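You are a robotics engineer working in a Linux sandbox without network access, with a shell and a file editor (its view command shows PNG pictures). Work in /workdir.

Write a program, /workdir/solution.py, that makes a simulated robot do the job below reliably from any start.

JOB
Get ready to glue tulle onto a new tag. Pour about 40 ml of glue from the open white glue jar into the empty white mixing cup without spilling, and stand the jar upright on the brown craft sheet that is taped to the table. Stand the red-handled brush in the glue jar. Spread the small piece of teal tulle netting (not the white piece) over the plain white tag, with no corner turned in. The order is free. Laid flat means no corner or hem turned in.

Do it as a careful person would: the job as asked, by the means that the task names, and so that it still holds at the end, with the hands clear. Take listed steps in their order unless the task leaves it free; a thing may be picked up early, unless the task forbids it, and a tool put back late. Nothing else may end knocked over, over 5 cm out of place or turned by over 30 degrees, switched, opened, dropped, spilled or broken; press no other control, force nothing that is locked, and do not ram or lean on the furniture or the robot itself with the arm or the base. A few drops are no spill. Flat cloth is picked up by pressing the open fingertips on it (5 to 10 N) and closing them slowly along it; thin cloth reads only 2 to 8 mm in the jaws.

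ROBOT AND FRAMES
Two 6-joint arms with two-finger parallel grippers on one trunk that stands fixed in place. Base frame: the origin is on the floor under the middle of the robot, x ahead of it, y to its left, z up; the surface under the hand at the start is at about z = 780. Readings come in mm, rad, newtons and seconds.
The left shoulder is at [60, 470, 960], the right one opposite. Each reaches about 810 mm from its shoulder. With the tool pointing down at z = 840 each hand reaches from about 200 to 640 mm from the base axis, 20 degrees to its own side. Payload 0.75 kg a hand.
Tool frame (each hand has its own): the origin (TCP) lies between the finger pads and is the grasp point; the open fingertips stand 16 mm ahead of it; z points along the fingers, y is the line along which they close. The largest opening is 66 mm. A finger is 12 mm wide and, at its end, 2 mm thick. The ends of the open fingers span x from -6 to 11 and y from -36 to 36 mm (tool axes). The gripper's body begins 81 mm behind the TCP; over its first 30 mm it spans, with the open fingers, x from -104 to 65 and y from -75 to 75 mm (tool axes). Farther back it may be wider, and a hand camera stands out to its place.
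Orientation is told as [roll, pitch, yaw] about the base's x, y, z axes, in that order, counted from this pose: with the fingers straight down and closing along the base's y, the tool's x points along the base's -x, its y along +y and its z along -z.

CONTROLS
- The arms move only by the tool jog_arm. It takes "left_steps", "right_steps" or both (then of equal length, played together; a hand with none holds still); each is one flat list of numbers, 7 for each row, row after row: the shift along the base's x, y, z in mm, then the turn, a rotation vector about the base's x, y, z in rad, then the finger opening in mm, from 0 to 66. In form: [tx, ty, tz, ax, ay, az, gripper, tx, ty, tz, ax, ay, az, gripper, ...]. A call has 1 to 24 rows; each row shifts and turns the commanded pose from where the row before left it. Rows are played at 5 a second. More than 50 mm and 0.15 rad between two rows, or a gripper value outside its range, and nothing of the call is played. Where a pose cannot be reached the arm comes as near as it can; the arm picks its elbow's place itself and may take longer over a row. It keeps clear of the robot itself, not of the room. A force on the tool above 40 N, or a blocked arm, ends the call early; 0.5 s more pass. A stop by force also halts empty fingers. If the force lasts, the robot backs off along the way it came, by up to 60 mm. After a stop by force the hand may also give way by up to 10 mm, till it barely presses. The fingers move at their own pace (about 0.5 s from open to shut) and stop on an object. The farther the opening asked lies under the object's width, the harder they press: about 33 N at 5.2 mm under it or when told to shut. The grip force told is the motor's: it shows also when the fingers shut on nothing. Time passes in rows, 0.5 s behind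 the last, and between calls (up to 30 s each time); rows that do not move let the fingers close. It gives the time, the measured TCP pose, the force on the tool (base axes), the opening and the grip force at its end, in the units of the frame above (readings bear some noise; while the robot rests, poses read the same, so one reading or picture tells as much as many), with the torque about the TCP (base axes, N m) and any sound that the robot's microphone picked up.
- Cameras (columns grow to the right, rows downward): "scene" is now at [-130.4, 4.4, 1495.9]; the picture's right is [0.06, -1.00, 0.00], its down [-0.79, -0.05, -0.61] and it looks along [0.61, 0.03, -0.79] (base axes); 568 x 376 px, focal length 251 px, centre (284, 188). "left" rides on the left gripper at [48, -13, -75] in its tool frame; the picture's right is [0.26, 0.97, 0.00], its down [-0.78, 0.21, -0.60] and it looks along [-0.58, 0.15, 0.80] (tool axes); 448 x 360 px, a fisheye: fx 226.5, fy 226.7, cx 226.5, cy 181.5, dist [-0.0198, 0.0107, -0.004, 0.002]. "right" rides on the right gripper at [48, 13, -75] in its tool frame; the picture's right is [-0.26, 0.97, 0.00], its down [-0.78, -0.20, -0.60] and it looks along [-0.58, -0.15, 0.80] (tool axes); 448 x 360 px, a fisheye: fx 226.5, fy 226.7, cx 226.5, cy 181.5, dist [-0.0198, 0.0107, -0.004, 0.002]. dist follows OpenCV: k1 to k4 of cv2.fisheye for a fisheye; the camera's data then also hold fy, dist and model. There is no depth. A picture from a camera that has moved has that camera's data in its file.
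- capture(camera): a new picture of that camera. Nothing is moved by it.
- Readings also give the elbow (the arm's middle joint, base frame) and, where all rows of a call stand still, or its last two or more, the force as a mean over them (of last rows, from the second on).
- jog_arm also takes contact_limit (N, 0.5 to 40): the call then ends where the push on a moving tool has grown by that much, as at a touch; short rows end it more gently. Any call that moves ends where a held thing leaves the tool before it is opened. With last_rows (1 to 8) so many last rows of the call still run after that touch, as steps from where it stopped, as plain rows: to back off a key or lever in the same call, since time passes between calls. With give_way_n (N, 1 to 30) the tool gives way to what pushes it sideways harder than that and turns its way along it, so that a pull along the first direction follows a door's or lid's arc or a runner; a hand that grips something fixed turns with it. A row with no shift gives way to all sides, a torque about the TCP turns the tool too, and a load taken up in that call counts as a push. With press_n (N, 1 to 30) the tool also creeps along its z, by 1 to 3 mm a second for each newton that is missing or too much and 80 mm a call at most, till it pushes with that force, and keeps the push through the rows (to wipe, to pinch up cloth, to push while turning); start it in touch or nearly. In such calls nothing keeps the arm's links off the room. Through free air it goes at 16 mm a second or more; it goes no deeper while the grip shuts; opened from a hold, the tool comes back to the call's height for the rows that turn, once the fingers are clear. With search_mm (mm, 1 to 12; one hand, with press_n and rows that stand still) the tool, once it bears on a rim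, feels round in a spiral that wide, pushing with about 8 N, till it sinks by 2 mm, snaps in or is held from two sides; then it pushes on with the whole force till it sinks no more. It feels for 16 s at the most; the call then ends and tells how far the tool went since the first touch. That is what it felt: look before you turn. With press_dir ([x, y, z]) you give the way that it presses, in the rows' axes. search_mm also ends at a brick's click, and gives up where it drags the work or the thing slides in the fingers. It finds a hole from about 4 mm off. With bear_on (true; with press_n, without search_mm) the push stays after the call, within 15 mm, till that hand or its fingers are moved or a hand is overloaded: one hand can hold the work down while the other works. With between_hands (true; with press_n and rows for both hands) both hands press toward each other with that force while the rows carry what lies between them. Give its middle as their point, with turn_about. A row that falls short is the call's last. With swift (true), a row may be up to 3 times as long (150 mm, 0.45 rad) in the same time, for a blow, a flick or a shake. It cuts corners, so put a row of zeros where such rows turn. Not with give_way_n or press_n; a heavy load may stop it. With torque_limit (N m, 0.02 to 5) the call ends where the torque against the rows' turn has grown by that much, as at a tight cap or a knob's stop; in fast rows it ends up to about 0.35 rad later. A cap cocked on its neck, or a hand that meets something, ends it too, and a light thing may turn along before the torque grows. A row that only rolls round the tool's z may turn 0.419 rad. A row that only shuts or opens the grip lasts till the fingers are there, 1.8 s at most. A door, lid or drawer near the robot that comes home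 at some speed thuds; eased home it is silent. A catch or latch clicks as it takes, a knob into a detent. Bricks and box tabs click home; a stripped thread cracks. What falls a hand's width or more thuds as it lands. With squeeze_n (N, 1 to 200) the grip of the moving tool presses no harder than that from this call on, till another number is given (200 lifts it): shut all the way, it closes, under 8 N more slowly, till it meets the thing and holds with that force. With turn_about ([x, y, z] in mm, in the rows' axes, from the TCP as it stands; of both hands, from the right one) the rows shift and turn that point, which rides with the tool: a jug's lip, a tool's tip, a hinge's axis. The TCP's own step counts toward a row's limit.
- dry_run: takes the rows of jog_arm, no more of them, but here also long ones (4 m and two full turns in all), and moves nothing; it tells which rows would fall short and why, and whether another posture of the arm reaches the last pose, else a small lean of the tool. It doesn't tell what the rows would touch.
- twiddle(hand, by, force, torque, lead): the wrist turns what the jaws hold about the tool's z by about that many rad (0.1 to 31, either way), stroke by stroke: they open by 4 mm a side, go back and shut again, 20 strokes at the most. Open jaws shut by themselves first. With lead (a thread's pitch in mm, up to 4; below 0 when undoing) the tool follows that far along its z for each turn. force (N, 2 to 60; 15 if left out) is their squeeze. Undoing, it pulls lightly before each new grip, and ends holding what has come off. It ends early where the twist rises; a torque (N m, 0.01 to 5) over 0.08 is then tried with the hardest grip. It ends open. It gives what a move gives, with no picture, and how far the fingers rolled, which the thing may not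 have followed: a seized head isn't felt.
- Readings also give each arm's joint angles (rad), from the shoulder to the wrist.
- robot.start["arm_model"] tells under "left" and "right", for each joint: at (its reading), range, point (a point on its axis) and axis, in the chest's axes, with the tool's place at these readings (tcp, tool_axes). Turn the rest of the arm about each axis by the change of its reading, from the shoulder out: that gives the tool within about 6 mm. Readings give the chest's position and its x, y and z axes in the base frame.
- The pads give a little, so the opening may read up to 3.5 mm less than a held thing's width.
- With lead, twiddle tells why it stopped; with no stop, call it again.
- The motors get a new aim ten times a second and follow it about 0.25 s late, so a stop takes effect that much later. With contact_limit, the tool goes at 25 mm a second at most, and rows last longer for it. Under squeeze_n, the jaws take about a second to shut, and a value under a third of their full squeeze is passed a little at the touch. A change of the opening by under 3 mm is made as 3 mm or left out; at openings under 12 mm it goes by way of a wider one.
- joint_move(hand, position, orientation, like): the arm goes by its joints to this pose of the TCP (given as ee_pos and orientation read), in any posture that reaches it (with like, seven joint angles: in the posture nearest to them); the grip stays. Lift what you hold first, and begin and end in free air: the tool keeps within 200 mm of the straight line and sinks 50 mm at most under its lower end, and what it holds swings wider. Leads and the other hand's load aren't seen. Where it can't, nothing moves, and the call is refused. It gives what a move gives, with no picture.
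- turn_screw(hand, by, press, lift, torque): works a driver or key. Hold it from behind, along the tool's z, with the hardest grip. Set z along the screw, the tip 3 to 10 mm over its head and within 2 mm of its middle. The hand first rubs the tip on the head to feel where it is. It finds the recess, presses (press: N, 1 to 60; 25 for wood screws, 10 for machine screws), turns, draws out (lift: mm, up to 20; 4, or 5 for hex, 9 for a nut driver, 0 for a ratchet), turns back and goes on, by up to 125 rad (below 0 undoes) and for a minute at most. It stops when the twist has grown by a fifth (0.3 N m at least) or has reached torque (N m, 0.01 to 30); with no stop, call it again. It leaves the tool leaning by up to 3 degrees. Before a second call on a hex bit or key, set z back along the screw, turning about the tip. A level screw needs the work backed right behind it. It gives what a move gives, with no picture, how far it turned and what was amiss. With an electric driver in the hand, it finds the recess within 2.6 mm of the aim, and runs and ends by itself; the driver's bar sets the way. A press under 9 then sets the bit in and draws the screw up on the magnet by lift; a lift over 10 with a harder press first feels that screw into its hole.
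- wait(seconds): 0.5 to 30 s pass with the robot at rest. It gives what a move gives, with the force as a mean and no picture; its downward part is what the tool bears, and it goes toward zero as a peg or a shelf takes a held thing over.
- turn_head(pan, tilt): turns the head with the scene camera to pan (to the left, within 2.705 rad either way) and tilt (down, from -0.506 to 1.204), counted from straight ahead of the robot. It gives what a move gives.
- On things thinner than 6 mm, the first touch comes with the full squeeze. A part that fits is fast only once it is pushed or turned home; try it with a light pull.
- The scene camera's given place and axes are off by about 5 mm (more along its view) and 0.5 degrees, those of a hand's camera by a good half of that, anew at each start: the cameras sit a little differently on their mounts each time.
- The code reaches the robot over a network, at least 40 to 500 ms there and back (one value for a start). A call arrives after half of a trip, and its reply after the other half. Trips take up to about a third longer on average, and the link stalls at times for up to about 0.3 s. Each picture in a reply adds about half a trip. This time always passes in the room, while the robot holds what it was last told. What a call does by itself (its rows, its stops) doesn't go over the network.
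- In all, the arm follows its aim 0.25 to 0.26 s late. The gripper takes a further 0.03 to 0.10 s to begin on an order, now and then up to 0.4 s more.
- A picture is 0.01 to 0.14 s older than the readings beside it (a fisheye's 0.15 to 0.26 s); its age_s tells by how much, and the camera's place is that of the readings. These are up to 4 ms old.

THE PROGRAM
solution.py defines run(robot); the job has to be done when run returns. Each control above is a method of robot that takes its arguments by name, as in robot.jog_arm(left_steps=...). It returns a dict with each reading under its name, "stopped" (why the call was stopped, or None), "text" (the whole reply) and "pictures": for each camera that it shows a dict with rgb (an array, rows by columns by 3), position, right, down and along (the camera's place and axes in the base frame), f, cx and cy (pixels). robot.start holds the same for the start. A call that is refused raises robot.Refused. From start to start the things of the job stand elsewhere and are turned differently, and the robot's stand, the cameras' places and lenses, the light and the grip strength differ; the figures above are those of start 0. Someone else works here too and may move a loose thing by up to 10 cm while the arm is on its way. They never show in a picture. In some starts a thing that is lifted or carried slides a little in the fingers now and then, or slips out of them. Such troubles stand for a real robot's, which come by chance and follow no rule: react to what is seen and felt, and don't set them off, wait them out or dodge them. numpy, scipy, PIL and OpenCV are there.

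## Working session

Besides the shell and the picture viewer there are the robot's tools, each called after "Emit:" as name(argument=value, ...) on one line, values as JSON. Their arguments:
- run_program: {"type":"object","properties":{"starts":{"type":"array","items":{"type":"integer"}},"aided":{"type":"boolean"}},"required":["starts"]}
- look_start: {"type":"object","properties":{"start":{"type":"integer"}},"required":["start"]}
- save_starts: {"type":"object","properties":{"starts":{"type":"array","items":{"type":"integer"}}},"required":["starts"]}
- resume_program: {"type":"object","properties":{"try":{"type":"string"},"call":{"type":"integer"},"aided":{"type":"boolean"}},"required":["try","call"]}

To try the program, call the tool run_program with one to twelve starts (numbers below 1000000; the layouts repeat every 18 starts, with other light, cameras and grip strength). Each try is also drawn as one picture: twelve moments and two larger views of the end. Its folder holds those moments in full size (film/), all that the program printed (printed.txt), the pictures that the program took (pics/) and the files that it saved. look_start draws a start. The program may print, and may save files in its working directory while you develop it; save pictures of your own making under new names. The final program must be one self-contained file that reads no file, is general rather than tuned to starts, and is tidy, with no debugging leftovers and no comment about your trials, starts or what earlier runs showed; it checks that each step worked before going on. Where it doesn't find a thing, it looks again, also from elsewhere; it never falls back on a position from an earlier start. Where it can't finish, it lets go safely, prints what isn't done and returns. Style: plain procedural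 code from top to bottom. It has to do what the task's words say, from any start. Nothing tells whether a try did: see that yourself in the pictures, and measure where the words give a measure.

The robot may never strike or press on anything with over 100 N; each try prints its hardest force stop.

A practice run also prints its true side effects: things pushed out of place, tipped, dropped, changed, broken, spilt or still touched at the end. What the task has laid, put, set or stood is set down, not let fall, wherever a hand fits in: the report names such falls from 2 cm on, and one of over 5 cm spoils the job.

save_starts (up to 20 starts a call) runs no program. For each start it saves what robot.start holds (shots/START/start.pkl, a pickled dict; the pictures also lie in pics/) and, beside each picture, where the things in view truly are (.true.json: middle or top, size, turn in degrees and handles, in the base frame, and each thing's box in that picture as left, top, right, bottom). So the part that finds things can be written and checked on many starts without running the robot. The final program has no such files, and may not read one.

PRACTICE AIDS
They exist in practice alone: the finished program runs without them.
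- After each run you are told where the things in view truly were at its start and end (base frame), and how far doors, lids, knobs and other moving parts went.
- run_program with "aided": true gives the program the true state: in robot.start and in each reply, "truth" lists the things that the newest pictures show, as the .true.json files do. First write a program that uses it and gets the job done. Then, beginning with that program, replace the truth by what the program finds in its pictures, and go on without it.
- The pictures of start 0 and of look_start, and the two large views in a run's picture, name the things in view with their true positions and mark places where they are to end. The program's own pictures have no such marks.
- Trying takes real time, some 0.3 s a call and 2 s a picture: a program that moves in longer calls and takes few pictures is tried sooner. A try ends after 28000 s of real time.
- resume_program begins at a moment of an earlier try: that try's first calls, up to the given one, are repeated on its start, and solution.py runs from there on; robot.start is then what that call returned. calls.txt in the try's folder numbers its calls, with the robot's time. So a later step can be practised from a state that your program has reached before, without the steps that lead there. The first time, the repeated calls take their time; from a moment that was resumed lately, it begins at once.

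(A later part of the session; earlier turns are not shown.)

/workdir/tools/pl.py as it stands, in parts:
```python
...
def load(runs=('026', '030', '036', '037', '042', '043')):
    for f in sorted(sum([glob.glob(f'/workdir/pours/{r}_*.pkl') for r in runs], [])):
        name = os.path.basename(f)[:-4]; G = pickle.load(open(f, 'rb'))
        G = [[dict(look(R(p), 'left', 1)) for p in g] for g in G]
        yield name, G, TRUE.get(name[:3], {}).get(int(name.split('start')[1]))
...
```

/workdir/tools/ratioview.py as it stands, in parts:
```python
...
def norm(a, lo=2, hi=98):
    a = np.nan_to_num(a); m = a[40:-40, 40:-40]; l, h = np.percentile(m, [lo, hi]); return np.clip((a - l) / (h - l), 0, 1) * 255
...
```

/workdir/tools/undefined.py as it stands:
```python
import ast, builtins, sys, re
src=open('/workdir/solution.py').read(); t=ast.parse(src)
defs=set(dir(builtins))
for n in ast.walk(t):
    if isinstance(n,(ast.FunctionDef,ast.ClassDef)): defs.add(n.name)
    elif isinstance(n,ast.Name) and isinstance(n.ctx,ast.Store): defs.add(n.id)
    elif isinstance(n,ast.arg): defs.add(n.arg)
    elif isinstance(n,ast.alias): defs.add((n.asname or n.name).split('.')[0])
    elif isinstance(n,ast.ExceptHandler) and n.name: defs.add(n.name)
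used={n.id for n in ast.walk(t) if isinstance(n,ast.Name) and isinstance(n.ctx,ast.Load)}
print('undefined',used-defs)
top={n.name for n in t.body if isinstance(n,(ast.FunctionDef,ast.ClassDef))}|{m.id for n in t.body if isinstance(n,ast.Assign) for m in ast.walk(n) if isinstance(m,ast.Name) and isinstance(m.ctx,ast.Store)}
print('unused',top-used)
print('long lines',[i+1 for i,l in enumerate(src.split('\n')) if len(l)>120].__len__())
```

```bash
cd /workdir && sed -n 900,1418p solution.py
```

```text
def slide_tulle(robot, shift):
    """Slide the tulle over the table under the shut fingertips of the right hand."""
    move(robot, 'left', *pulled_in('left', pose('left')[0] + [0, 200, 60], pose('left')[1]))
    start = locate(robot, 'tulle', 'right')['at']
    axes, _ = leaned_out('right', start + shift + 50 * UP, attitude(bearing('right', start + shift), 0))
    move(robot, 'right', tips_at(start, axes) - HOVER * axes[:, 2], axes)
    found = notice('tulle', look(robot, 'right'), start, 40)
    if found:
        STATE['grip']['right'] = 0.0
        low = tips_at(np.r_[found['at'][:2], TABLE + 1] + 12 * unit(shift), axes)
        move(robot, 'right', low + 22 * UP, axes, within=3)
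        touch_down(robot, 'right', low, axes, 2)
        count = int(np.linalg.norm(shift) / 7)
        jog(robot, 'right', [np.r_[shift / count, 0, 0, 0]] * count)
        rise(robot, 'right')
        found['at'] = found['at'] + shift
    park(robot, 'right')


def teal_round(picture, hem, outward, half):
    """How teal the table is round a hem, in cells of 0.5 mm: columns run outward, rows along the hem."""
    shades = against_table(picture, hem)
    clear = cv2.erode((shades[..., GREY] > -1.0).astype(np.uint8), disc(3)) > 0
    points = grid(hem, half, 0.5, outward, np.cross(UP, outward))
    return smooth(sample(picture, points, np.where(clear, shades[..., TEAL], np.nan)), 2)


def hem_middle(picture, hem, outward):
    """The middle of the tulle's side that runs through `hem`, by how far the teal reaches either way."""
    strip = teal_round(picture, hem, outward, 55)[:, 84:104]
    level = np.median(np.r_[strip[60:160][np.isfinite(strip[60:160])], 0.03])
    votes = np.nan_to_num(np.clip(strip / max(level, 0.01), 0, 1) - 0.5).mean(1)
    shifts = np.arange(-20, 20.5, 0.5)
    scores = np.convolve(votes, np.ones(141), 'valid') - 0.1 * np.abs(shifts)
    return hem + shifts[scores.argmax()] * np.cross(UP, outward)


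def hem_offset(picture, hem, outward):
    """How far outward of `hem` the tulle's side runs in a picture from just above it."""
    flat = teal_round(picture, hem, outward, 28)
    flat = np.minimum(flat, np.median(np.r_[flat[:, :45][np.isfinite(flat[:, :45])], 0.0]))
    counts, sums = np.isfinite(flat).sum(0), np.nansum(flat, 0)
    means = np.convolve(sums, np.ones(24), 'valid') / np.maximum(np.convolve(counts, np.ones(24), 'valid'), 1)
    steps = means[2:64] - means[26:88]
    return steps.argmax() * 0.5 - 15.25 if steps.max() > 0.012 else None


def hover_over_hem(robot, tulle, side, axes):
    """Look at the chosen hem from above it; returns its outward direction, its middle and the tool axes for it."""
    STATE['grip']['left'] = PINCH_OPENING
    travel(robot, 'left', tips_at(side[1], axes) - HOVER * axes[:, 2], axes, floor=900.0)
    nearer = notice('tulle', look(robot, 'left'), tulle['at'], 40)
    if nearer and apart(nearer['at'], tulle['at']) > 25:
        raise Unfinished('the tulle was no longer in its place')
    outward, hem = max(nearer['sides'], key=lambda other: other[0] @ side[0]) if nearer else side
    better = pinch_axes(outward, hem)
    if better is not None and better[:, 1] @ axes[:, 1] > 0.9:
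        axes = better
    return outward, np.r_[hem[:2], TABLE + 1], axes


def pinch_hem(robot, outward, hem, axes):
    """Pinch up a hem with one finger on the cloth and one beside it; returns where the hand found the hem.

    A shallow pinch in the hem's middle creases the cloth least, so the fingers are set down anew until they stand so.
    Leaning fingers need more cloth. After a miss the next pinch is a little deeper too, and it is tilted,
    since the fingertips may not be as level as they read.
    """
    slant = max(0.0, lean_of(axes) - 18)
    depth = PINCH_DEPTHS[min(STATE['misses'], len(PINCH_DEPTHS) - 1)] + 0.12 * slant
    axes = turn(np.cross(UP, outward) * PINCH_TILTS[STATE['misses'] % len(PINCH_TILTS)]) @ axes
    straddle = tips_at(outward * (PINCH_OPENING / 2 - depth), axes)
    correction = np.zeros(3)
    for leeway in np.arange(1.0, 3.6, 0.25) + 0.04 * slant:
        move(robot, 'left', hem + straddle + correction + 22 * UP, axes, step=15, within=2)
        picture = look(robot, 'left')
        offset = hem_offset(picture, hem, outward)
        if offset is None:
            raise Unfinished('the tulle was no longer in its place')
        aimed, hem = hem, hem_middle(picture, hem + offset * outward, outward)
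        if apart(hem, aimed) > 5 * leeway:
            continue
        touch_down(robot, 'left', hem + straddle + correction, axes, 2)
        hem[2] = (pose('left')[0] - straddle)[2]
        hem = hem + (hem_offset(look(robot, 'left'), hem, outward) or 0.0) * outward
        miss = (pose('left')[0] - straddle - hem) @ outward
        if -leeway < miss < leeway + 0.5:
            break
        correction = correction - 0.4 * miss * outward
        rise(robot, 'left', 90)
    else:
        raise Unfinished("the fingers couldn't be set on the tulle's hem")
    work_fingers(robot, 'left', [PINCH_OPENING] * 3 + [14, 14, 10, 10, 6, 6, 0, 0, 0], 3)
    STATE['misses'] += opening('left') < CLOTH_WIDTH
    hold('left', 'tulle', CLOTH_WIDTH)
    return hem


def lies_over(tulle, tag):
    along, across = rz(-tag['angle'])[:2] @ (tulle['at'] - tag['at'])
    return abs(along) < 28 and abs(across) < 15


def check_tulle(robot):
    """See that the tulle lies open over the tag; glare may hide part of it from one side, so look from up to three."""
    STATE['grip']['left'] = 66.0
    place, placed, area = STATE['seen']['tag']['at'], False, 0.0
    for azimuth in (None, np.radians(110), np.radians(40)):
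        picture = look_at(robot, 'left', place, 185, azimuth)
        tag, tulle = (notice(name, picture, place, 40) for name in ('tag', 'tulle'))
        placed = placed or bool(tag and tulle and lies_over(tulle, tag))
        area = max(area, tulle['area'] if tulle else 0.0)
        if placed and area > 0.8 * TULLE_AREA:
            return
    if not placed:
        raise Unfinished("the tulle doesn't lie over the tag")
    print("Not done: the tulle lies on the tag, but doesn't look fully open.")


def drag_tulle(robot, tulle, tag):
    """Pinch the tulle by a hem, draw it onto the tag and let go just above the tag."""
    cost, side, axes, facing = plan_drag(tulle, tag)
    awkward = side is None or lean_of(axes) > 19 or cost > 70
    if awkward and (shift := plan_slide(tulle, tag, STATE['seen'].get('brush') or locate_brush(robot, 'left'))).any():
        slide_tulle(robot, shift)
        tulle = locate(robot, 'tulle', azimuth=np.radians(-80))
        cost, side, axes, facing = plan_drag(tulle, tag)
    if side is None:
        raise Unfinished('the tulle is out of reach')
    outward, hem, axes = hover_over_hem(robot, tulle, side, axes)
    sight_error = tulle['at'] - (pinch_hem(robot, outward, hem, axes) - HEM_TO_MIDDLE * outward)
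    aim = tag['at'] - np.clip(0.8 * sight_error, -15, 15)
    _, poses = drag_path(pose('left')[0] - tips_at(np.zeros(3), axes), outward, axes, aim, facing)
    move(robot, 'left', *poses[0], step=6)
    for first in range(1, len(poses), 10):
        follow(robot, 'left', poses[first:first + 10])
    position, axes = poses[-1]
    move(robot, 'left', position - 8 * UP + 2 * facing, axes, step=3, within=2)
    release(robot, 'left', [6, 12, 18, 24, 24])
    move(robot, 'left', pose('left')[0] + 50 * UP, axes, step=6)
    STATE['seen']['tulle']['at'] = tag['at'].copy()


def spread_tulle(robot):
    STATE['grip']['left'] = 66.0
    tag = locate(robot, 'tag', distance=190)
    tulle = locate(robot, 'tulle', azimuth=np.radians(-80))
    if not lies_over(tulle, tag):
        drag_tulle(robot, tulle, tag)
    check_tulle(robot)


# ---------------------------------------------------------------- the jar

JAR_GRASP = attitude(0, np.radians(45), np.pi)
LIP = np.array([25.0, 0.0, 0.0])
GLUE, ENOUGH_GLUE, LAST_PORTION, ML_PER_DEGREE, MEASURING_TILT = 40.0, 37.5, 5.0, 5.0, 45.0
TILTS, LIP_BEHIND, LIP_ABOVE = (0, 15, 30, 45, 60, 75, 90), (80, 58, 33, 2, 0, 0, 0), (69, 73, 77, 78, 56, 37, 25)


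def sight_crust(picture, guess, search):
    """The middle of the jar's mouth from close by, or None."""
    grey = picture['shades'][..., GREY]
    middle, share = fit_rings(picture, [(grey, MOUTH_RADIUS, 0.03)], guess, search, spread=0.2)
    middle, clear = fit_crust(picture, on_plane(picture, middle, guess))
    return middle if share > 0.35 and clear > 0.17 else None


def grasp_jar(robot, mouth, side):
    """Take the jar by its neck, from above and aslant, so that the camera looks into its mouth.

    The fingers point to the left of the arm's line for a `side` of 1, to its right for -1.
    """
    plans = []
    for off in (70, 55, 85, 40, 100, 25, 10, -40, -70):
        azimuth = bearing('left', mouth) + side * np.radians(off)
        axes = rz(azimuth) @ JAR_GRASP
        if in_reach('left', mouth, axes, 585) and in_reach('left', mouth + 75 * UP, axes):
            plans.append((len(plans) + 3 * max(0, 20 - clearance(mouth - 5 * UP, axes, ['cup'])), azimuth, axes))
    if not plans:
        raise Unfinished('the jar is out of reach')
    _, azimuth, axes = min(plans, key=lambda plan: plan[0])
    offset = -1.5 * heading(azimuth) - 4.5 * UP
    travel(robot, 'left', mouth + offset + 75 * UP, axes)
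    for height, search in ((30, 30), (0, 10), (0, 7)):
        mouth = sight_crust(look(robot, 'left'), mouth, search)
        if mouth is None:
            raise Unfinished('the jar was no longer in its place')
        if height or np.linalg.norm(pose('left')[0] - mouth - offset) > 2:
            move(robot, 'left', mouth + offset + height * UP, axes, step=8, within=1.5)
    work_fingers(robot, 'left', [61, 56, 0, 0, 0])
    hold('left', 'jar', 48.0)
    STATE['seen']['jar']['at'] = mouth
    STATE['mouth'] = pose('left')[1].T @ (mouth - pose('left')[0])


def jar_has_slid(picture):
    """See where the jar's mouth now sits in the fingers, and tell whether too little of the neck is left in them."""
    position, axes = pose('left')
    middle, clear = fit_crust(picture, position + axes @ STATE['mouth'], axes @ JAR_GRASP.T @ UP, 8.0)
    if clear > 0.15:
        STATE['mouth'] = axes.T @ (middle - position)
    ahead, _, above = JAR_GRASP @ STATE['mouth']
    return above < -3 or ahead > 11


def carry_jar(robot, position, axes):
    """Carry the upright jar straight to a pose, low over the table and higher where it passes the cup."""
    def lifted(place, tool):
        height = np.interp(apart(place, STATE['seen']['cup']['at']), [86, 102], [72, 35])
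        return np.r_[place[:2], TABLE + JAR_HEIGHT + height - (tool @ STATE['mouth'])[2]], tool

    way = [pose('left')] + line(pose('left'), (position, axes), 8.0, 0.04)
    glide(robot, 'left', [lifted(*point) for point in way] + [(position, axes)], 16.0)


def pouring_pose(rim, azimuth, tilt):
    """The pose for a tilt (degrees): upright beside the cup at first, then with the lip over the cup's middle.

    The lip is as low as leaves the jar's body clear of the rim, even if the jar sags in the fingers.
    """
    jar = rz(azimuth) @ ry(np.radians(tilt))
    lip = rim + UP * np.interp(tilt, TILTS, LIP_ABOVE) - heading(azimuth) * np.interp(tilt, TILTS, LIP_BEHIND)
    return lip - jar @ LIP - jar @ JAR_GRASP @ STATE['mouth'], jar @ JAR_GRASP


def tilt_jar(robot, rim, azimuth, tilt, rest=0):
    """Tilt the jar on or back to an angle, and rest for some rows."""
    tilts = np.linspace(STATE['tilt'], tilt, 2 + int(abs(tilt - STATE['tilt']) / 3.5))[1:]
    STATE['tilt'] = tilt
    follow(robot, 'left', [pouring_pose(rim, azimuth, angle) for angle in [*tilts] + [tilt] * rest])


def watch_cup(robot, rim, search):
    """A picture from the hand with the jar, and the middle of the cup's rim in it."""
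    for _ in range(3):
        picture = steady_look(robot, 'left')
        if jar_has_slid(picture):
            raise Unfinished('the jar has slid in the fingers')
        seen, clear = fit_rim(picture, rim, search)
        if clear > 0.36:
            return picture, seen
    raise Unfinished('the cup was no longer in its place')


def pour_glue(robot, side):
    """Pour in portions, tilting a little farther each time and measuring the pool in between."""
    rim = STATE['seen']['cup']['at']
    azimuth, STATE['tilt'] = bearing('left', rim) + side * np.pi / 2, 0.0
    carry_jar(robot, *pouring_pose(rim, azimuth, 0))
    try:
        for tilt, search in ((0, 20), (22, 10), (MEASURING_TILT, 10)):
            tilt_jar(robot, rim, azimuth, tilt, 2)
            picture, seen = watch_cup(robot, rim, search)
            rim = on_plane(picture, seen, UP * np.clip(seen[2], TABLE + CUP_HEIGHT - 3, TABLE + CUP_HEIGHT + 8))
        tilt = MEASURING_TILT
        while STATE['glue'] < ENOUGH_GLUE:
            tilt += np.clip((GLUE - LAST_PORTION - STATE['glue']) / ML_PER_DEGREE, 0.5, 6.0)
            if tilt > 100:
                raise Unfinished('the jar gave too little glue')
            tilt_jar(robot, rim, azimuth, tilt, 12)
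            tilt_jar(robot, rim, azimuth, MEASURING_TILT, 8)
            STATE['glue'] = measure_glue(*watch_cup(robot, rim, 8))
    finally:
        if 'left' in STATE['load']:
            tilt_jar(robot, rim, azimuth, 0)


def set_jar_down(robot, spot, axes):
    """Stand the held jar on a place and see that it stands there."""
    mouth = np.r_[spot[:2], TABLE + JAR_HEIGHT]
    carry_jar(robot, mouth + 30 * UP - axes @ STATE['mouth'], axes)
    jar_has_slid(look(robot, 'left', 1))
    touch_down(robot, 'left', mouth + 4 * UP - axes @ STATE['mouth'], axes, 4)
    ease_off(robot, 'left')
    release(robot, 'left', [57, 62, 66, 66])
    mouth = pose('left')[0] + axes @ STATE['mouth']
    rise(robot, 'left')
    found = sight_crust(look(robot, 'left'), mouth, 20)
    STATE['seen']['jar'] = dict(at=mouth if found is None else found, standing=found is not None)
    if found is None:
        raise Unfinished("the jar doesn't stand where it was set down")


def pour_and_set_down(robot):
    """Take the jar, pour what the cup still lacks and stand the jar on the craft sheet."""
    if 'sheet' not in STATE:
        locate_sheet(robot)
    STATE['grip']['left'] = 66.0
    if STATE['glue'] >= ENOUGH_GLUE and on_sheet(locate(robot, 'jar')['at'], 40):
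        return
    spot = locate(robot, 'bare spot', distance=280)['at']
    rim = locate(robot, 'cup')['at']
    mouth = np.r_[locate(robot, 'jar')['at'][:2], TABLE + JAR_HEIGHT]
    side = 1 if bearing('left', mouth) < bearing('left', rim) else -1
    grasp_jar(robot, mouth, side)
    if STATE['glue'] < ENOUGH_GLUE:
        pour_glue(robot, side)
        print(f"The cup holds about {STATE['glue']:.0f} ml of glue.")
    azimuths = bearing('left', spot) + side * np.radians([50, 40, 30, 20, 10])
    choices = [rz(azimuth) @ ry(-0.04) @ JAR_GRASP for azimuth in azimuths]
    above = np.r_[spot[:2], TABLE + JAR_HEIGHT + 70]
    set_jar_down(robot, spot, next((axes for axes in choices if in_reach('left', above, axes, 585)), choices[-1]))


# ---------------------------------------------------------------- the brush

GRIP_TO_TIP, GRIP_TO_FERRULE = 128.0, 70.0
BRUSH_IN_HAND = np.array([4.0, 0.0, 11.0])


def plan_pick(hand, point, along):
    """Tool axes for taking the handle at a point, the bristles on the camera's side; None if it is too far."""
    for lean in np.radians(np.arange(0, 25, 2)):
        for way in (1, -1):
            axes = turn(way * lean * along) @ attitude(angle_of(-along), 0)
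            if all(in_reach(hand, tips_at(point + up * UP, axes), axes) for up in (-5, 55)):
                return axes
    return None


def grip_point(brush):
    return np.r_[(brush['at'] + (HANDLE_LENGTH / 2 + HEAD_LENGTH - GRIP_TO_TIP) * brush['along'])[:2], TABLE]


def locate_brush(robot, hand):
    last = STATE['seen'].get('brush')
    across = angle_of(last['along']) + np.pi / 2 if last else np.pi / 2
    toward = bearing(hand, last['at']) if last else 0.0
    return locate(robot, 'brush', hand, across if np.cos(across - toward) > 0 else across + np.pi, 240)


def handle_under(picture, point, along):
    """The point of the handle next to the planned grip, in a picture from just above it."""
    handle = red_line(picture, grid(point + 5 * UP, 110, 0.7))
    if handle is not None:
        offsets, direction = handle[0] - point, handle[1]
        aside = offsets.mean(0) - (offsets.mean(0) @ direction) * direction
        if abs(direction @ along) > 0.95 and abs(np.percentile(offsets @ along, 99.7) - GRIP_TO_FERRULE) < 22:
            return point + aside * [1, 1, 0]
    raise Unfinished('the brush was no longer in its place')


def pick_brush(robot, hand, brush):
    """Pinch the lying brush by its handle and lift it."""
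    point, along = grip_point(brush), brush['along']
    axes = plan_pick(hand, point, along)
    if axes is None:
        raise Unfinished('the brush is out of reach')
    STATE['grip'][hand] = 32.0
    travel(robot, hand, tips_at(point + 55 * UP, axes), axes, floor=930.0)
    for _ in range(2):
        point = handle_under(look(robot, hand), point, along)
        move(robot, hand, tips_at(point + 24 * UP, axes), axes, step=12, within=2)
    STATE['grip'][hand] = 24.0
    touch_down(robot, hand, tips_at(point, axes), axes, 2)
    work_fingers(robot, hand, [18] * 3 + [13] * 4 + [0] * 3, 3)
    hold(hand, 'brush', 3.0)
    rise(robot, hand, 50)


def lay_brush_down(robot, hand, position, axes):
    """Set the held brush down in a pose in which it touches the table, and draw the hand back."""
    travel(robot, hand, position + 22 * UP, axes, step=20, floor=990.0)
    touch_down(robot, hand, position, axes, 2)
    ease_off(robot, hand)
    release(robot, hand, [14, 26, 26])
    rise(robot, hand)


def pass_brush_nearer(robot):
    """The right hand lays the brush down within the left hand's reach."""
    park(robot, 'left')
    brush = locate_brush(robot, 'right')
    pick_brush(robot, 'right', brush)
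    position, axes = STATE['load']['right']['taken']
    shift = np.array([0.0, max(-70 - position[1], 30), 0.0])
    lay_brush_down(robot, 'right', position + shift, axes)
    brush['at'] = brush['at'] + shift
    park(robot, 'right')


def watch_jar(robot, mouth, aside):
    """A picture from the right hand of the jar and what is above it, and the middle of the mouth as seen in it."""
    axes = attitude(bearing('right', mouth) + aside, np.radians(46))
    views = [sighting('right', mouth + 25 * UP, distance, axes) for distance in range(250, 480, 10)]
    travel(robot, 'right', *next((view for view in views if in_reach('right', *view, 570)), views[-1]))
    picture = look(robot, 'right')
    middle, share = fit_rings(picture, [(picture['shades'][..., GREY], MOUTH_RADIUS, 0.03)], mouth, 110, spread=0.1)
    return picture, middle if share > 0.45 else None


def brush_over(picture, mouth, down):
    """How the handle lies to the mouth in a picture, or None.

    Returns the normal of the plane through the camera and the handle, how far the mouth is off that plane,
    and how far along the brush the handle's lower end is from the mouth.
    """
    sight = unit(mouth - picture['position'])
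    across = unit(np.cross(down, sight))
    handle = red_line(picture, grid(mouth - 90 * down, 130, 1.0, across, down)[:, 70:-70])
    if handle is None:
        return None
    cells, along = handle
    along = along * np.sign(along @ down)
    normal = unit(np.cross(along, cells.mean(0) - picture['position']))
    return normal, normal @ (mouth - picture['position']), -np.percentile((cells - mouth) @ along, 99.7), along


def insert_brush(robot):
    """Line the brush up with the jar's mouth under the right hand's eye, lower it to the bottom and let go."""
    mouth = np.r_[STATE['seen']['jar']['at'][:2], TABLE + JAR_HEIGHT + 5]
    azimuth = bearing('left', mouth) - np.radians(30)
    axes = attitude(azimuth, np.radians(72))
    down = axes[:, 0]
    position = mouth - (GRIP_TO_TIP + 30) * down - axes @ BRUSH_IN_HAND
    waiting = np.r_[(mouth - 130 * heading(bearing('left', mouth)))[:2], 1030.0], attitude(azimuth, 0.4)
    travel(robot, 'left', *waiting, step=28, floor=990.0)
    move(robot, 'left', position + 20 * UP, axes)
    asides = [-0.26, 0.26]
    for _ in range(5):
        move(robot, 'left', position, axes, within=2)
        asides, sights = asides[::-1], []
        for aside in asides:
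            picture, seen = watch_jar(robot, mouth, aside)
            sights.append(None if seen is None else brush_over(picture, seen, down))
        if None in sights:
            STATE['seen']['jar']['standing'] = False
            raise Unfinished("the brush wasn't seen over the jar")
        shift = np.linalg.solve([sights[0][0], sights[1][0], down], [sights[0][1], sights[1][1], 0.0])
        gap = np.mean([sight[2] for sight in sights]) - HEAD_LENGTH
        position = pose('left')[0] + shift
        if np.linalg.norm(shift) < 5:
            break
    else:
        raise Unfinished("the brush couldn't be lined up with the jar")
    STATE['seen']['brush']['over jar'] = True
    move(robot, 'left', position + (gap + 80) * down, axes, step=7, within=2.5)
    if (pose('left')[0] - position) @ down < gap + 45:
        move(robot, 'left', position, axes, step=10)
        raise Unfinished("the brush didn't go into the jar")
    release(robot, 'left', [14, 22, 40, 40])
    move(robot, 'left', pose('left')[0] - 75 * axes[:, 2], axes, step=10)
    rise(robot, 'left', 50)
    move(robot, 'left', *waiting)


def brush_is_in_jar(robot):
    """Whether the handle, pink with glue by now, crosses the jar's mouth in one of a few views."""
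    for aside in (0.0, 0.26, -0.26):
        picture, mouth = watch_jar(robot, STATE['seen']['jar']['at'], aside)
        if mouth is not None:
            points = grid(mouth, 30, 1.0)
            green = smooth(sample(picture, points)[..., GREEN], 2)[np.linalg.norm(points - mouth, axis=2) < 22]
            if np.nanmedian(green) - np.nanpercentile(green, 3) > 0.033:
                return True
    return False


def stand_brush(robot):
    STATE['grip']['left'] = 66.0
    if not STATE['seen'].get('jar', {}).get('standing'):
        locate(robot, 'jar')['standing'] = True
    if STATE['seen'].get('brush', {}).get('over jar') and brush_is_in_jar(robot):
        return
    park(robot, 'right')
    brush = locate_brush(robot, 'left')
    if plan_pick('left', grip_point(brush), brush['along']) is None:
        pass_brush_nearer(robot)
        brush = locate_brush(robot, 'left')
    pick_brush(robot, 'left', brush)
    insert_brush(robot)
    if not brush_is_in_jar(robot):
        raise Unfinished("the brush doesn't stand in the jar")


# ---------------------------------------------------------------- the job

def let_go(robot):
    """Put back whatever the hands still hold and draw them clear of the things."""
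    for hand in ('right', 'left'):
        load = STATE['load'].get(hand)
        if load and load['name'] == 'jar':
            set_jar_down(robot, STATE['seen']['jar']['at'], load['taken'][1])
        elif load and load['name'] == 'brush':
            lay_brush_down(robot, hand, *load['taken'])
        elif pose(hand)[0][2] < 900:
            release(robot, hand, [min(opening(hand) + 12, 66)] * 3)
            rise(robot, hand)
        if hand == 'right':
            park(robot, hand)


def clear_hands(robot):
    park(robot, 'left')


def carry_out(robot, step, attempts, text):
    """Do a step of the job. Where it goes wrong, let go and begin it again with a new look at the things."""
    for _ in range(attempts):
        try:
            let_go(robot)
            step(robot)
            return
        except (Unfinished, robot.Refused, ValueError) as trouble:
            reason = trouble
    print(f'Not done: {text} ({reason}).')


def run(robot):
    STATE.clear()
    STATE.update(reply=robot.start, grip=dict(left=66.0, right=66.0), lag=dict(left=np.zeros(6), right=np.zeros(6)),
                 load={}, mount={}, seen={}, misses=0, glue=0.0)
    carry_out(robot, survey, 2, 'look over the table')
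    carry_out(robot, spread_tulle, 9, 'spread the tulle over the tag')
    carry_out(robot, pour_and_set_down, 8, 'pour the glue and stand the jar on the sheet')
    carry_out(robot, stand_brush, 5, 'stand the brush in the jar')
    carry_out(robot, clear_hands, 3, 'take the hands away')
```

```bash
cd /workdir && cat > tools/phases.py <<'E'
import sys, glob, json, numpy as np
from itertools import groupby
R=np.array([[0.26,0.97,0.0],[-0.78,0.21,-0.60],[-0.58,0.15,0.80]])
for d in sorted(sum((glob.glob(f'/workdir/runs/{r}_*') for r in sys.argv[1:]), [])):
    out=[]
    for f in sorted(glob.glob(d+'/pics/*.json'))[3:]:
        p=json.load(open(f))
        if 'scene' in f: out.append('|'); continue
        if 'right' in f.split('/')[-1]: out.append('R'); continue
        A=np.array([p['right'],p['down'],p['along']]).T@R
        tcp=np.array(p['position'])-A@[48,-13,-75]
        tip=tcp+A@[4,0,16]
        if '|' not in out:
            out.append('T' if tip[2]<792 else 'h' if tip[2]<815 else '.')
        else:
            lean=np.degrees(np.arccos(-A[2,2])); up=A[2,0]
            out.append('J' if up>0.55 and tcp[2]<875 else 'j' if up>0.55 else 'p' if tcp[2]<945 and abs(up)<0.3 and tip[2]>860 and '|' in out and 'J' in out and 0 else 'b' if tip[2]<845 else '.')
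    print(d.split('/')[-1], ' '.join(k+(str(n) if (n:=len(list(g)))>1 else '') for k,g in groupby(out)))
E
python3 tools/phases.py 048 049
```

```text
048_start4014 .8 R2 .2 h2 T .3 h2 T . | .4 j2 J j4 .32 j2 . b2 R5
048_start4015 .10 h2 T .3 | .5 j2 J3 j4 .32 j3 . b3 R5
048_start4016 .8 R3 .2 h2 T . | .3 j3 J j4 .32 j3 . b2 R5
048_start4017 .9 R3 .2 h T h T . | .3 j3 J j4 .28 J j2 . b2 R5
048_start4018 .10 R2 .2 h2 T h T . | .4 j4 J j4 .28 j2 .2 b R5
048_start4019 .9 h T h T . | .4 j2 J j4 .32 j2 . b2 R3
048_start4020 .9 h T h T h T h T h T .3 | .3 j2 J .3 j2 J .3 j2 J j4 .28 j2 . b2 R5
048_start4021 .20 h T2 .3 | .11 j5 J2 j4 .32 j2 . b2 R5
048_start4022 .22 h T h T h T .7 h T2 h T3 .5 | .8 j6 J3 j4 .28 j4 .3 b2 R5
048_start4023 .9 R2 .2 h T h T h T h T . | .4 j2 J j4 .32 j2 . b2 R5
048_start4024 .18 h3 T h2 T .3 | .9 j4 J3 j4 .28 j3 .3 b5 R7
048_start4025 .12 R2 .2 h T .2 | .4 j2 J j4 .24 j2 .2 b R3
049_start123457 .9 h2 T h T .4 h2 T . | .3 j2 J j4 .32 j2 . b2 R5
049_start4026 .8 R5 .2 h T h T h T h T .3 h T . | .3 j2 J j4 .28 j2 . b2 R3
049_start4027 .11 h4 T .6 h3 T . | .3 j4 J j4 .48 j4 . b2 R5
049_start4028 .24 R2 .6 h6 T h3 T .3 | .9 j6 J j4 .32 j3 . b2 R3
049_start4029 .9 h T . | .6 j2 J j4 .32 j2 . b2 R3
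049_start4030 .9 h2 T h T . | .4 j2 J j4 .32 j2 . b2 R5
049_start4031 .10 h T h T . | .5 j4 J j4 .32 j3 . b2 R6
049_start555013 .10 h2 T .2 | .4 j3 J j4 .32 j2 . b2 R5
049_start616161 .8 R2 .2 h T h T h T . | .3 j2 J j4 .28 j2 . b2 R5
049_start727273 .17 h3 T h3 T . | .8 j4 J3 j4 .32 j4 . b2 R7
049_start838391 .9 h T h T h T h T .3 h T h T . | .5 j2 J j4 .28 j2 . b2 R3
049_start909097 .11 h T h T h T .2 | .3 j3 J j4 .32 j2 . b2 R5/workdir/tools/phases.py:16: RuntimeWarning: invalid value encountered in arccos
  lean=np.degrees(np.arccos(-A[2,2])); up=A[2,0]
```

```bash
cd /workdir && python3 - <<'E'
import glob, json, numpy as np, cv2
d='/workdir/runs/048_start4020'
fs=sorted(glob.glob(d+'/pics/*.png'))
k=max(i for i,f in enumerate(fs) if f.endswith('scene.png'))
R=np.array([[0.26,0.97,0.0],[-0.78,0.21,-0.60],[-0.58,0.15,0.80]])
tiles=[]
for f in fs[k+3:k+19]:
    p=json.load(open(f[:-4]+'.json'))
    A=np.array([p['right'],p['down'],p['along']]).T@R
    tcp=np.array(p['position'])-A@[48,-13,-75]
    print(f.split('/')[-1], tcp.round())
    im=cv2.resize(cv2.imread(f),(299,240)); cv2.putText(im,f.split('/')[-1][:-4],(3,14),0,0.5,(0,0,255),1); tiles.append(im)
cv2.imwrite('/workdir/view/a.png', np.vstack([np.hstack(tiles[i:i + 4]) for i in range(0, len(tiles), 4)]))
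E
sed -n 105,165p runs/048_start4020/calls.txt | awk '{printf "%s:%s:%s ", $1,$2,substr($4,1,3)}'; echo; echo; awk '{printf "%s:%s:%s ", $1,$2,substr($4,1,3)}' runs/048_start4014/calls.txt
```

```text
114_left.png [ 417.  191. 1008.]
117_left.png [398. 186. 937.]
120_left.png [407. 188. 888.]
122_left.png [408. 188. 861.]
131_left.png [568. 206. 974.]
133_left.png [363. 309. 978.]
135_left.png [404. 200. 998.]
138_left.png [398. 187. 936.]
142_left.png [406. 190. 888.]
145_left.png [407. 190. 860.]
153_left.png [568. 205. 972.]
156_left.png [363. 308. 976.]
158_left.png [ 359.  207. 1000.]
160_left.png [372. 202. 937.]
163_left.png [384. 206. 888.]
166_left.png [386. 204. 861.]
105:175.8:cap 106:178.9:jog 107:179.0:cap 108:181.2:jog 109:181.3:cap 110:186.9:jog 111:187.0:cap 112:189.2:jog 113:190.0:jog 114:190.8:jog 115:190.9:cap 116:192.4:jog 117:193.2:jog 118:193.3:cap 119:194.3:jog 120:196.1:jog 121:199.4:jog 122:200.8:jog 123:203.0:jog 124:208.2:jog 125:208.3:cap 126:211.4:jog 127:211.5:cap 128:213.4:jog 129:213.6:cap 130:219.2:jog 131:219.3:cap 132:221.4:jog 133:222.2:jog 134:222.4:cap 135:223.9:jog 136:224.1:cap 137:226.1:jog 138:230.7:jog 139:231.9:jog 140:232.0:cap 141:232.2:cap 142:232.3:cap 143:232.5:cap 144:235.0:jog 145:235.1:cap 146:235.3:cap 147:235.4:cap 148:235.6:cap 149:238.2:jog 150:238.2:cap 151:238.4:cap 152:238.6:cap 153:238.7:cap 154:242.3:jog 155:244.8:jog 156:245.0:cap 157:245.1:cap 158:245.3:cap 159:245.4:cap 160:249.4:jog 161:252.4:jog 162:252.5:cap 163:252.7:cap 164:252.8:cap 165:253.0:cap 

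1:5.0:jog 2:7.2:jog 3:7.3:cap 4:9.4:jog 5:9.5:cap 6:12.2:jog 7:12.3:cap 8:14.4:jog 9:14.5:cap 10:17.2:jog 11:17.2:cap 12:19.2:jog 13:19.3:cap 14:26.9:jog 15:27.0:cap 16:29.7:jog 17:29.8:cap 18:32.8:jog 19:38.2:jog 20:38.3:cap 21:40.2:jog 22:40.3:cap 23:42.1:jog 24:43.0:jog 25:44.6:jog 26:46.2:jog 27:47.4:jog 28:50.0:jog 29:53.4:jog 30:55.6:jog 31:61.0:jog 32:63.2:jog 33:65.2:jog 34:65.3:cap 35:69.5:jog 36:69.6:cap 37:71.5:jog 38:72.3:jog 39:72.4:cap 40:73.3:jog 41:74.1:jog 42:74.2:cap 43:75.8:jog 44:77.6:jog 45:79.2:jog 46:81.8:jog 47:81.9:cap 48:86.2:jog 49:87.6:jog 50:89.8:jog 51:93.2:jog 52:93.3:cap 53:95.8:jog 54:95.9:cap 55:100.4:jog 56:100.5:cap 57:102.3:jog 58:103.1:jog 59:103.9:jog 60:104.7:jog 61:104.8:cap 62:105.7:jog 63:106.5:jog 64:107.3:jog 65:108.1:jog 66:108.2:cap 67:109.8:jog 68:111.6:jog 69:113.2:jog 70:115.8:jog 71:115.9:cap 72:124.0:jog 73:125.6:jog 74:128.8:jog 75:131.4:jog 76:133.2:jog 77:134.6:jog 78:135.3:jog 79:136.1:jog 80:138.1:jog 81:140.5:jog 82:145.9:jog 83:146.0:cap 84:147.3:jog 85:149.5:jog 86:154.9:jog 87:155.7:jog 88:156.9:tur 89:157.0:cap 90:161.9:jog 91:161.9:cap 92:163.5:jog 93:163.6:cap 94:166.7:jog 95:166.8:cap 96:169.4:jog 97:169.5:cap 98:175.1:jog 99:175.2:cap 100:177.2:jog 101:177.9:jog 102:178.0:cap 103:179.6:jog 104:180.4:jog 105:180.5:cap 106:182.4:jog 107:187.2:jog 108:188.4:jog 109:188.5:cap 110:188.7:cap 111:188.8:cap 112:189.0:cap 113:191.5:jog 114:191.6:cap 115:191.8:cap 116:191.9:cap 117:192.1:cap 118:194.6:jog 119:194.7:cap 120:194.9:cap 121:195.0:cap 122:195.2:cap 123:198.7:jog 124:201.3:jog 125:201.4:cap 126:201.6:cap 127:201.7:cap 128:201.9:cap 129:205.8:jog 130:208.8:jog 131:208.9:cap 132:209.1:cap 133:209.2:cap 134:209.4:cap 135:213.5:jog 136:216.7:jog 137:216.8:cap 138:217.0:cap 139:217.1:cap 140:217.3:cap 141:221.7:jog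 142:225.0:jog 143:225.1:cap 144:225.3:cap 145:225.4:cap 146:225.6:cap 147:229.9:jog 148:233.3:jog 149:233.4:cap 150:233.6:cap 151:233.7:cap 152:233.9:cap 153:238.2:jog 154:241.7:jog 155:241.7:cap 156:241.9:cap 157:242.0:cap 158:242.2:cap 159:245.7:jog 160:251.1:jog 161:253.1:jog 162:253.2:cap 163:254.5:jog 164:255.9:jog 165:257.3:jog 166:259.9:jog 167:261.1:jog 168:262.9:jog 169:265.1:jog 170:265.1:cap 171:269.8:jog 172:269.9:cap 173:274.9:jog 174:275.0:cap 175:276.3:jog 176:276.4:cap 177:277.2:jog 178:278.1:jog 179:278.9:jog 180:279.7:jog 181:280.5:jog 182:282.1:jog 183:283.9:jog 184:285.5:jog 185:288.1:jog 186:291.3:jog 187:293.5:jog 188:298.9:jog 189:302.5:jog 190:305.3:jog 191:306.1:jog 192:306.9:jog 193:307.7:jog 194:312.7:jog 195:312.8:cap 196:315.3:jog 197:315.4:cap 198:316.3:jog 199:317.1:jog 200:317.9:jog 201:318.7:jog 202:319.7:jog 203:319.8:cap 204:322.3:jog 205:322.4:cap 206:327.3:jog 207:328.1:jog 208:329.9:jog 209:332.0:jog 210:334.0:jog 211:336.7:jog 212:338.5:jog 213:338.6:cap 214:344.1:jog 215:344.9:jog 216:349.1:jog 
```

View /workdir/view/a.png

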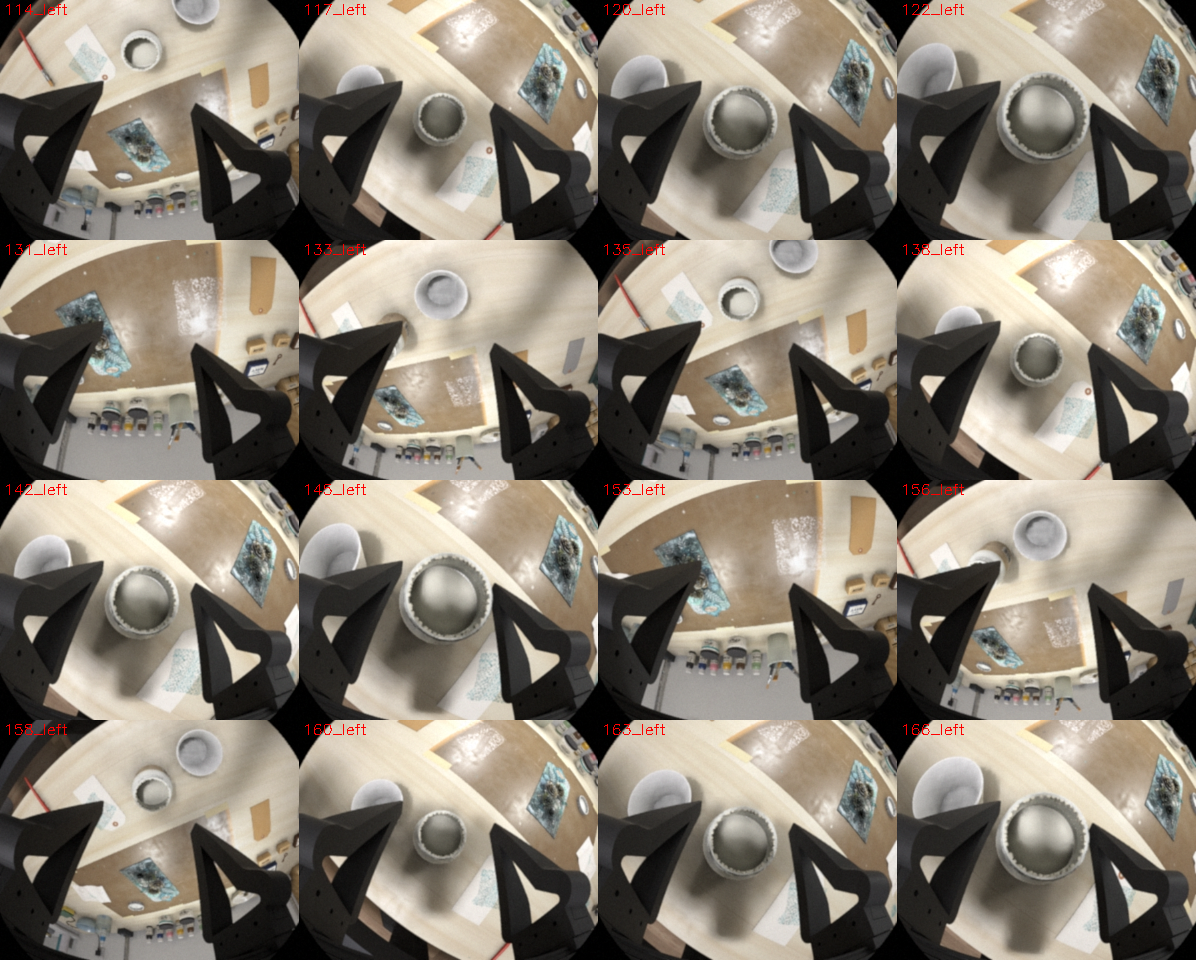

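```bash
cd /workdir && python3 - <<'E'
import glob, json, numpy as np
R=np.array([[0.26,0.97,0.0],[-0.78,0.21,-0.60],[-0.58,0.15,0.80]])
def truth(k):
    out={}
    for f in glob.glob(f'shots/{k}/**/*.true.json',recursive=True):
        t=json.load(open(f))
        for x in (t if isinstance(t,list) else t.get('things',t)):
            if 'centre' in x and (x['name']!='tulle piece' or x['centre'][0]<560): out[x['name']]=np.array(x['centre'])
    return out
for d in sorted(glob.glob('runs/04[89]_*')):
    n=int(d.split('start')[1]); T=truth(n%18); seen={}; after=False
    for f in sorted(glob.glob(d+'/pics/*.json'))[3:]:
        if 'scene' in f: after=True; continue
        if 'right' in f.split('/')[-1]: continue
        p=json.load(open(f)); A=np.array([p['right'],p['down'],p['along']]).T@R
        tcp=np.array(p['position'])-A@[48,-13,-75]; tip=tcp+A@[4,0,16]
        if after and A[2,0]>0.55 and tcp[2]<875: seen.setdefault('glue jar',tcp)
        elif after and A[2,0]<0.55 and tip[2]<845: seen['glue brush']=tip
    print(d[5:], {k:int(np.linalg.norm((v-T[k])[:2])) for k,v in seen.items() if k in T})
E
cmp solution.py final_v5.py && cmp solution.py runs/049_start4026/solution.py && echo "solution.py is the tested file"; python3 tools/undefined.py 2>&1 | tail -3; grep -n -E "open\(|truth|pickle|imwrite|\.save\(" solution.py
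```

```text
048_start4014 {'glue jar': 18, 'glue brush': 34}
048_start4015 {'glue jar': 6, 'glue brush': 30}
048_start4016 {'glue jar': 6, 'glue brush': 42}
048_start4017 {'glue jar': 2, 'glue brush': 30}
048_start4018 {'glue jar': 5, 'glue brush': 42}
048_start4019 {'glue jar': 5, 'glue brush': 33}
048_start4020 {'glue jar': 7, 'glue brush': 35}
048_start4021 {'glue jar': 2, 'glue brush': 32}
048_start4022 {'glue jar': 2, 'glue brush': 39}
048_start4023 {'glue jar': 4, 'glue brush': 43}
048_start4024 {'glue jar': 3, 'glue brush': 33}
048_start4025 {'glue jar': 4, 'glue brush': 34}
049_start123457 {'glue jar': 9, 'glue brush': 44}
049_start4026 {'glue jar': 6, 'glue brush': 42}
049_start4027 {'glue jar': 10, 'glue brush': 47}
049_start4028 {'glue jar': 7, 'glue brush': 44}
049_start4029 {'glue jar': 1, 'glue brush': 30}
049_start4030 {'glue jar': 7, 'glue brush': 21}
049_start4031 {'glue jar': 3, 'glue brush': 31}
049_start555013 {'glue jar': 4, 'glue brush': 27}
049_start616161 {'glue jar': 4, 'glue brush': 32}
049_start727273 {'glue jar': 9, 'glue brush': 25}
049_start838391 {'glue jar': 6, 'glue brush': 33}
049_start909097 {'glue jar': 3, 'glue brush': 34}
solution.py is the tested file
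undefined set()
unused {'run'}
long lines 0
```

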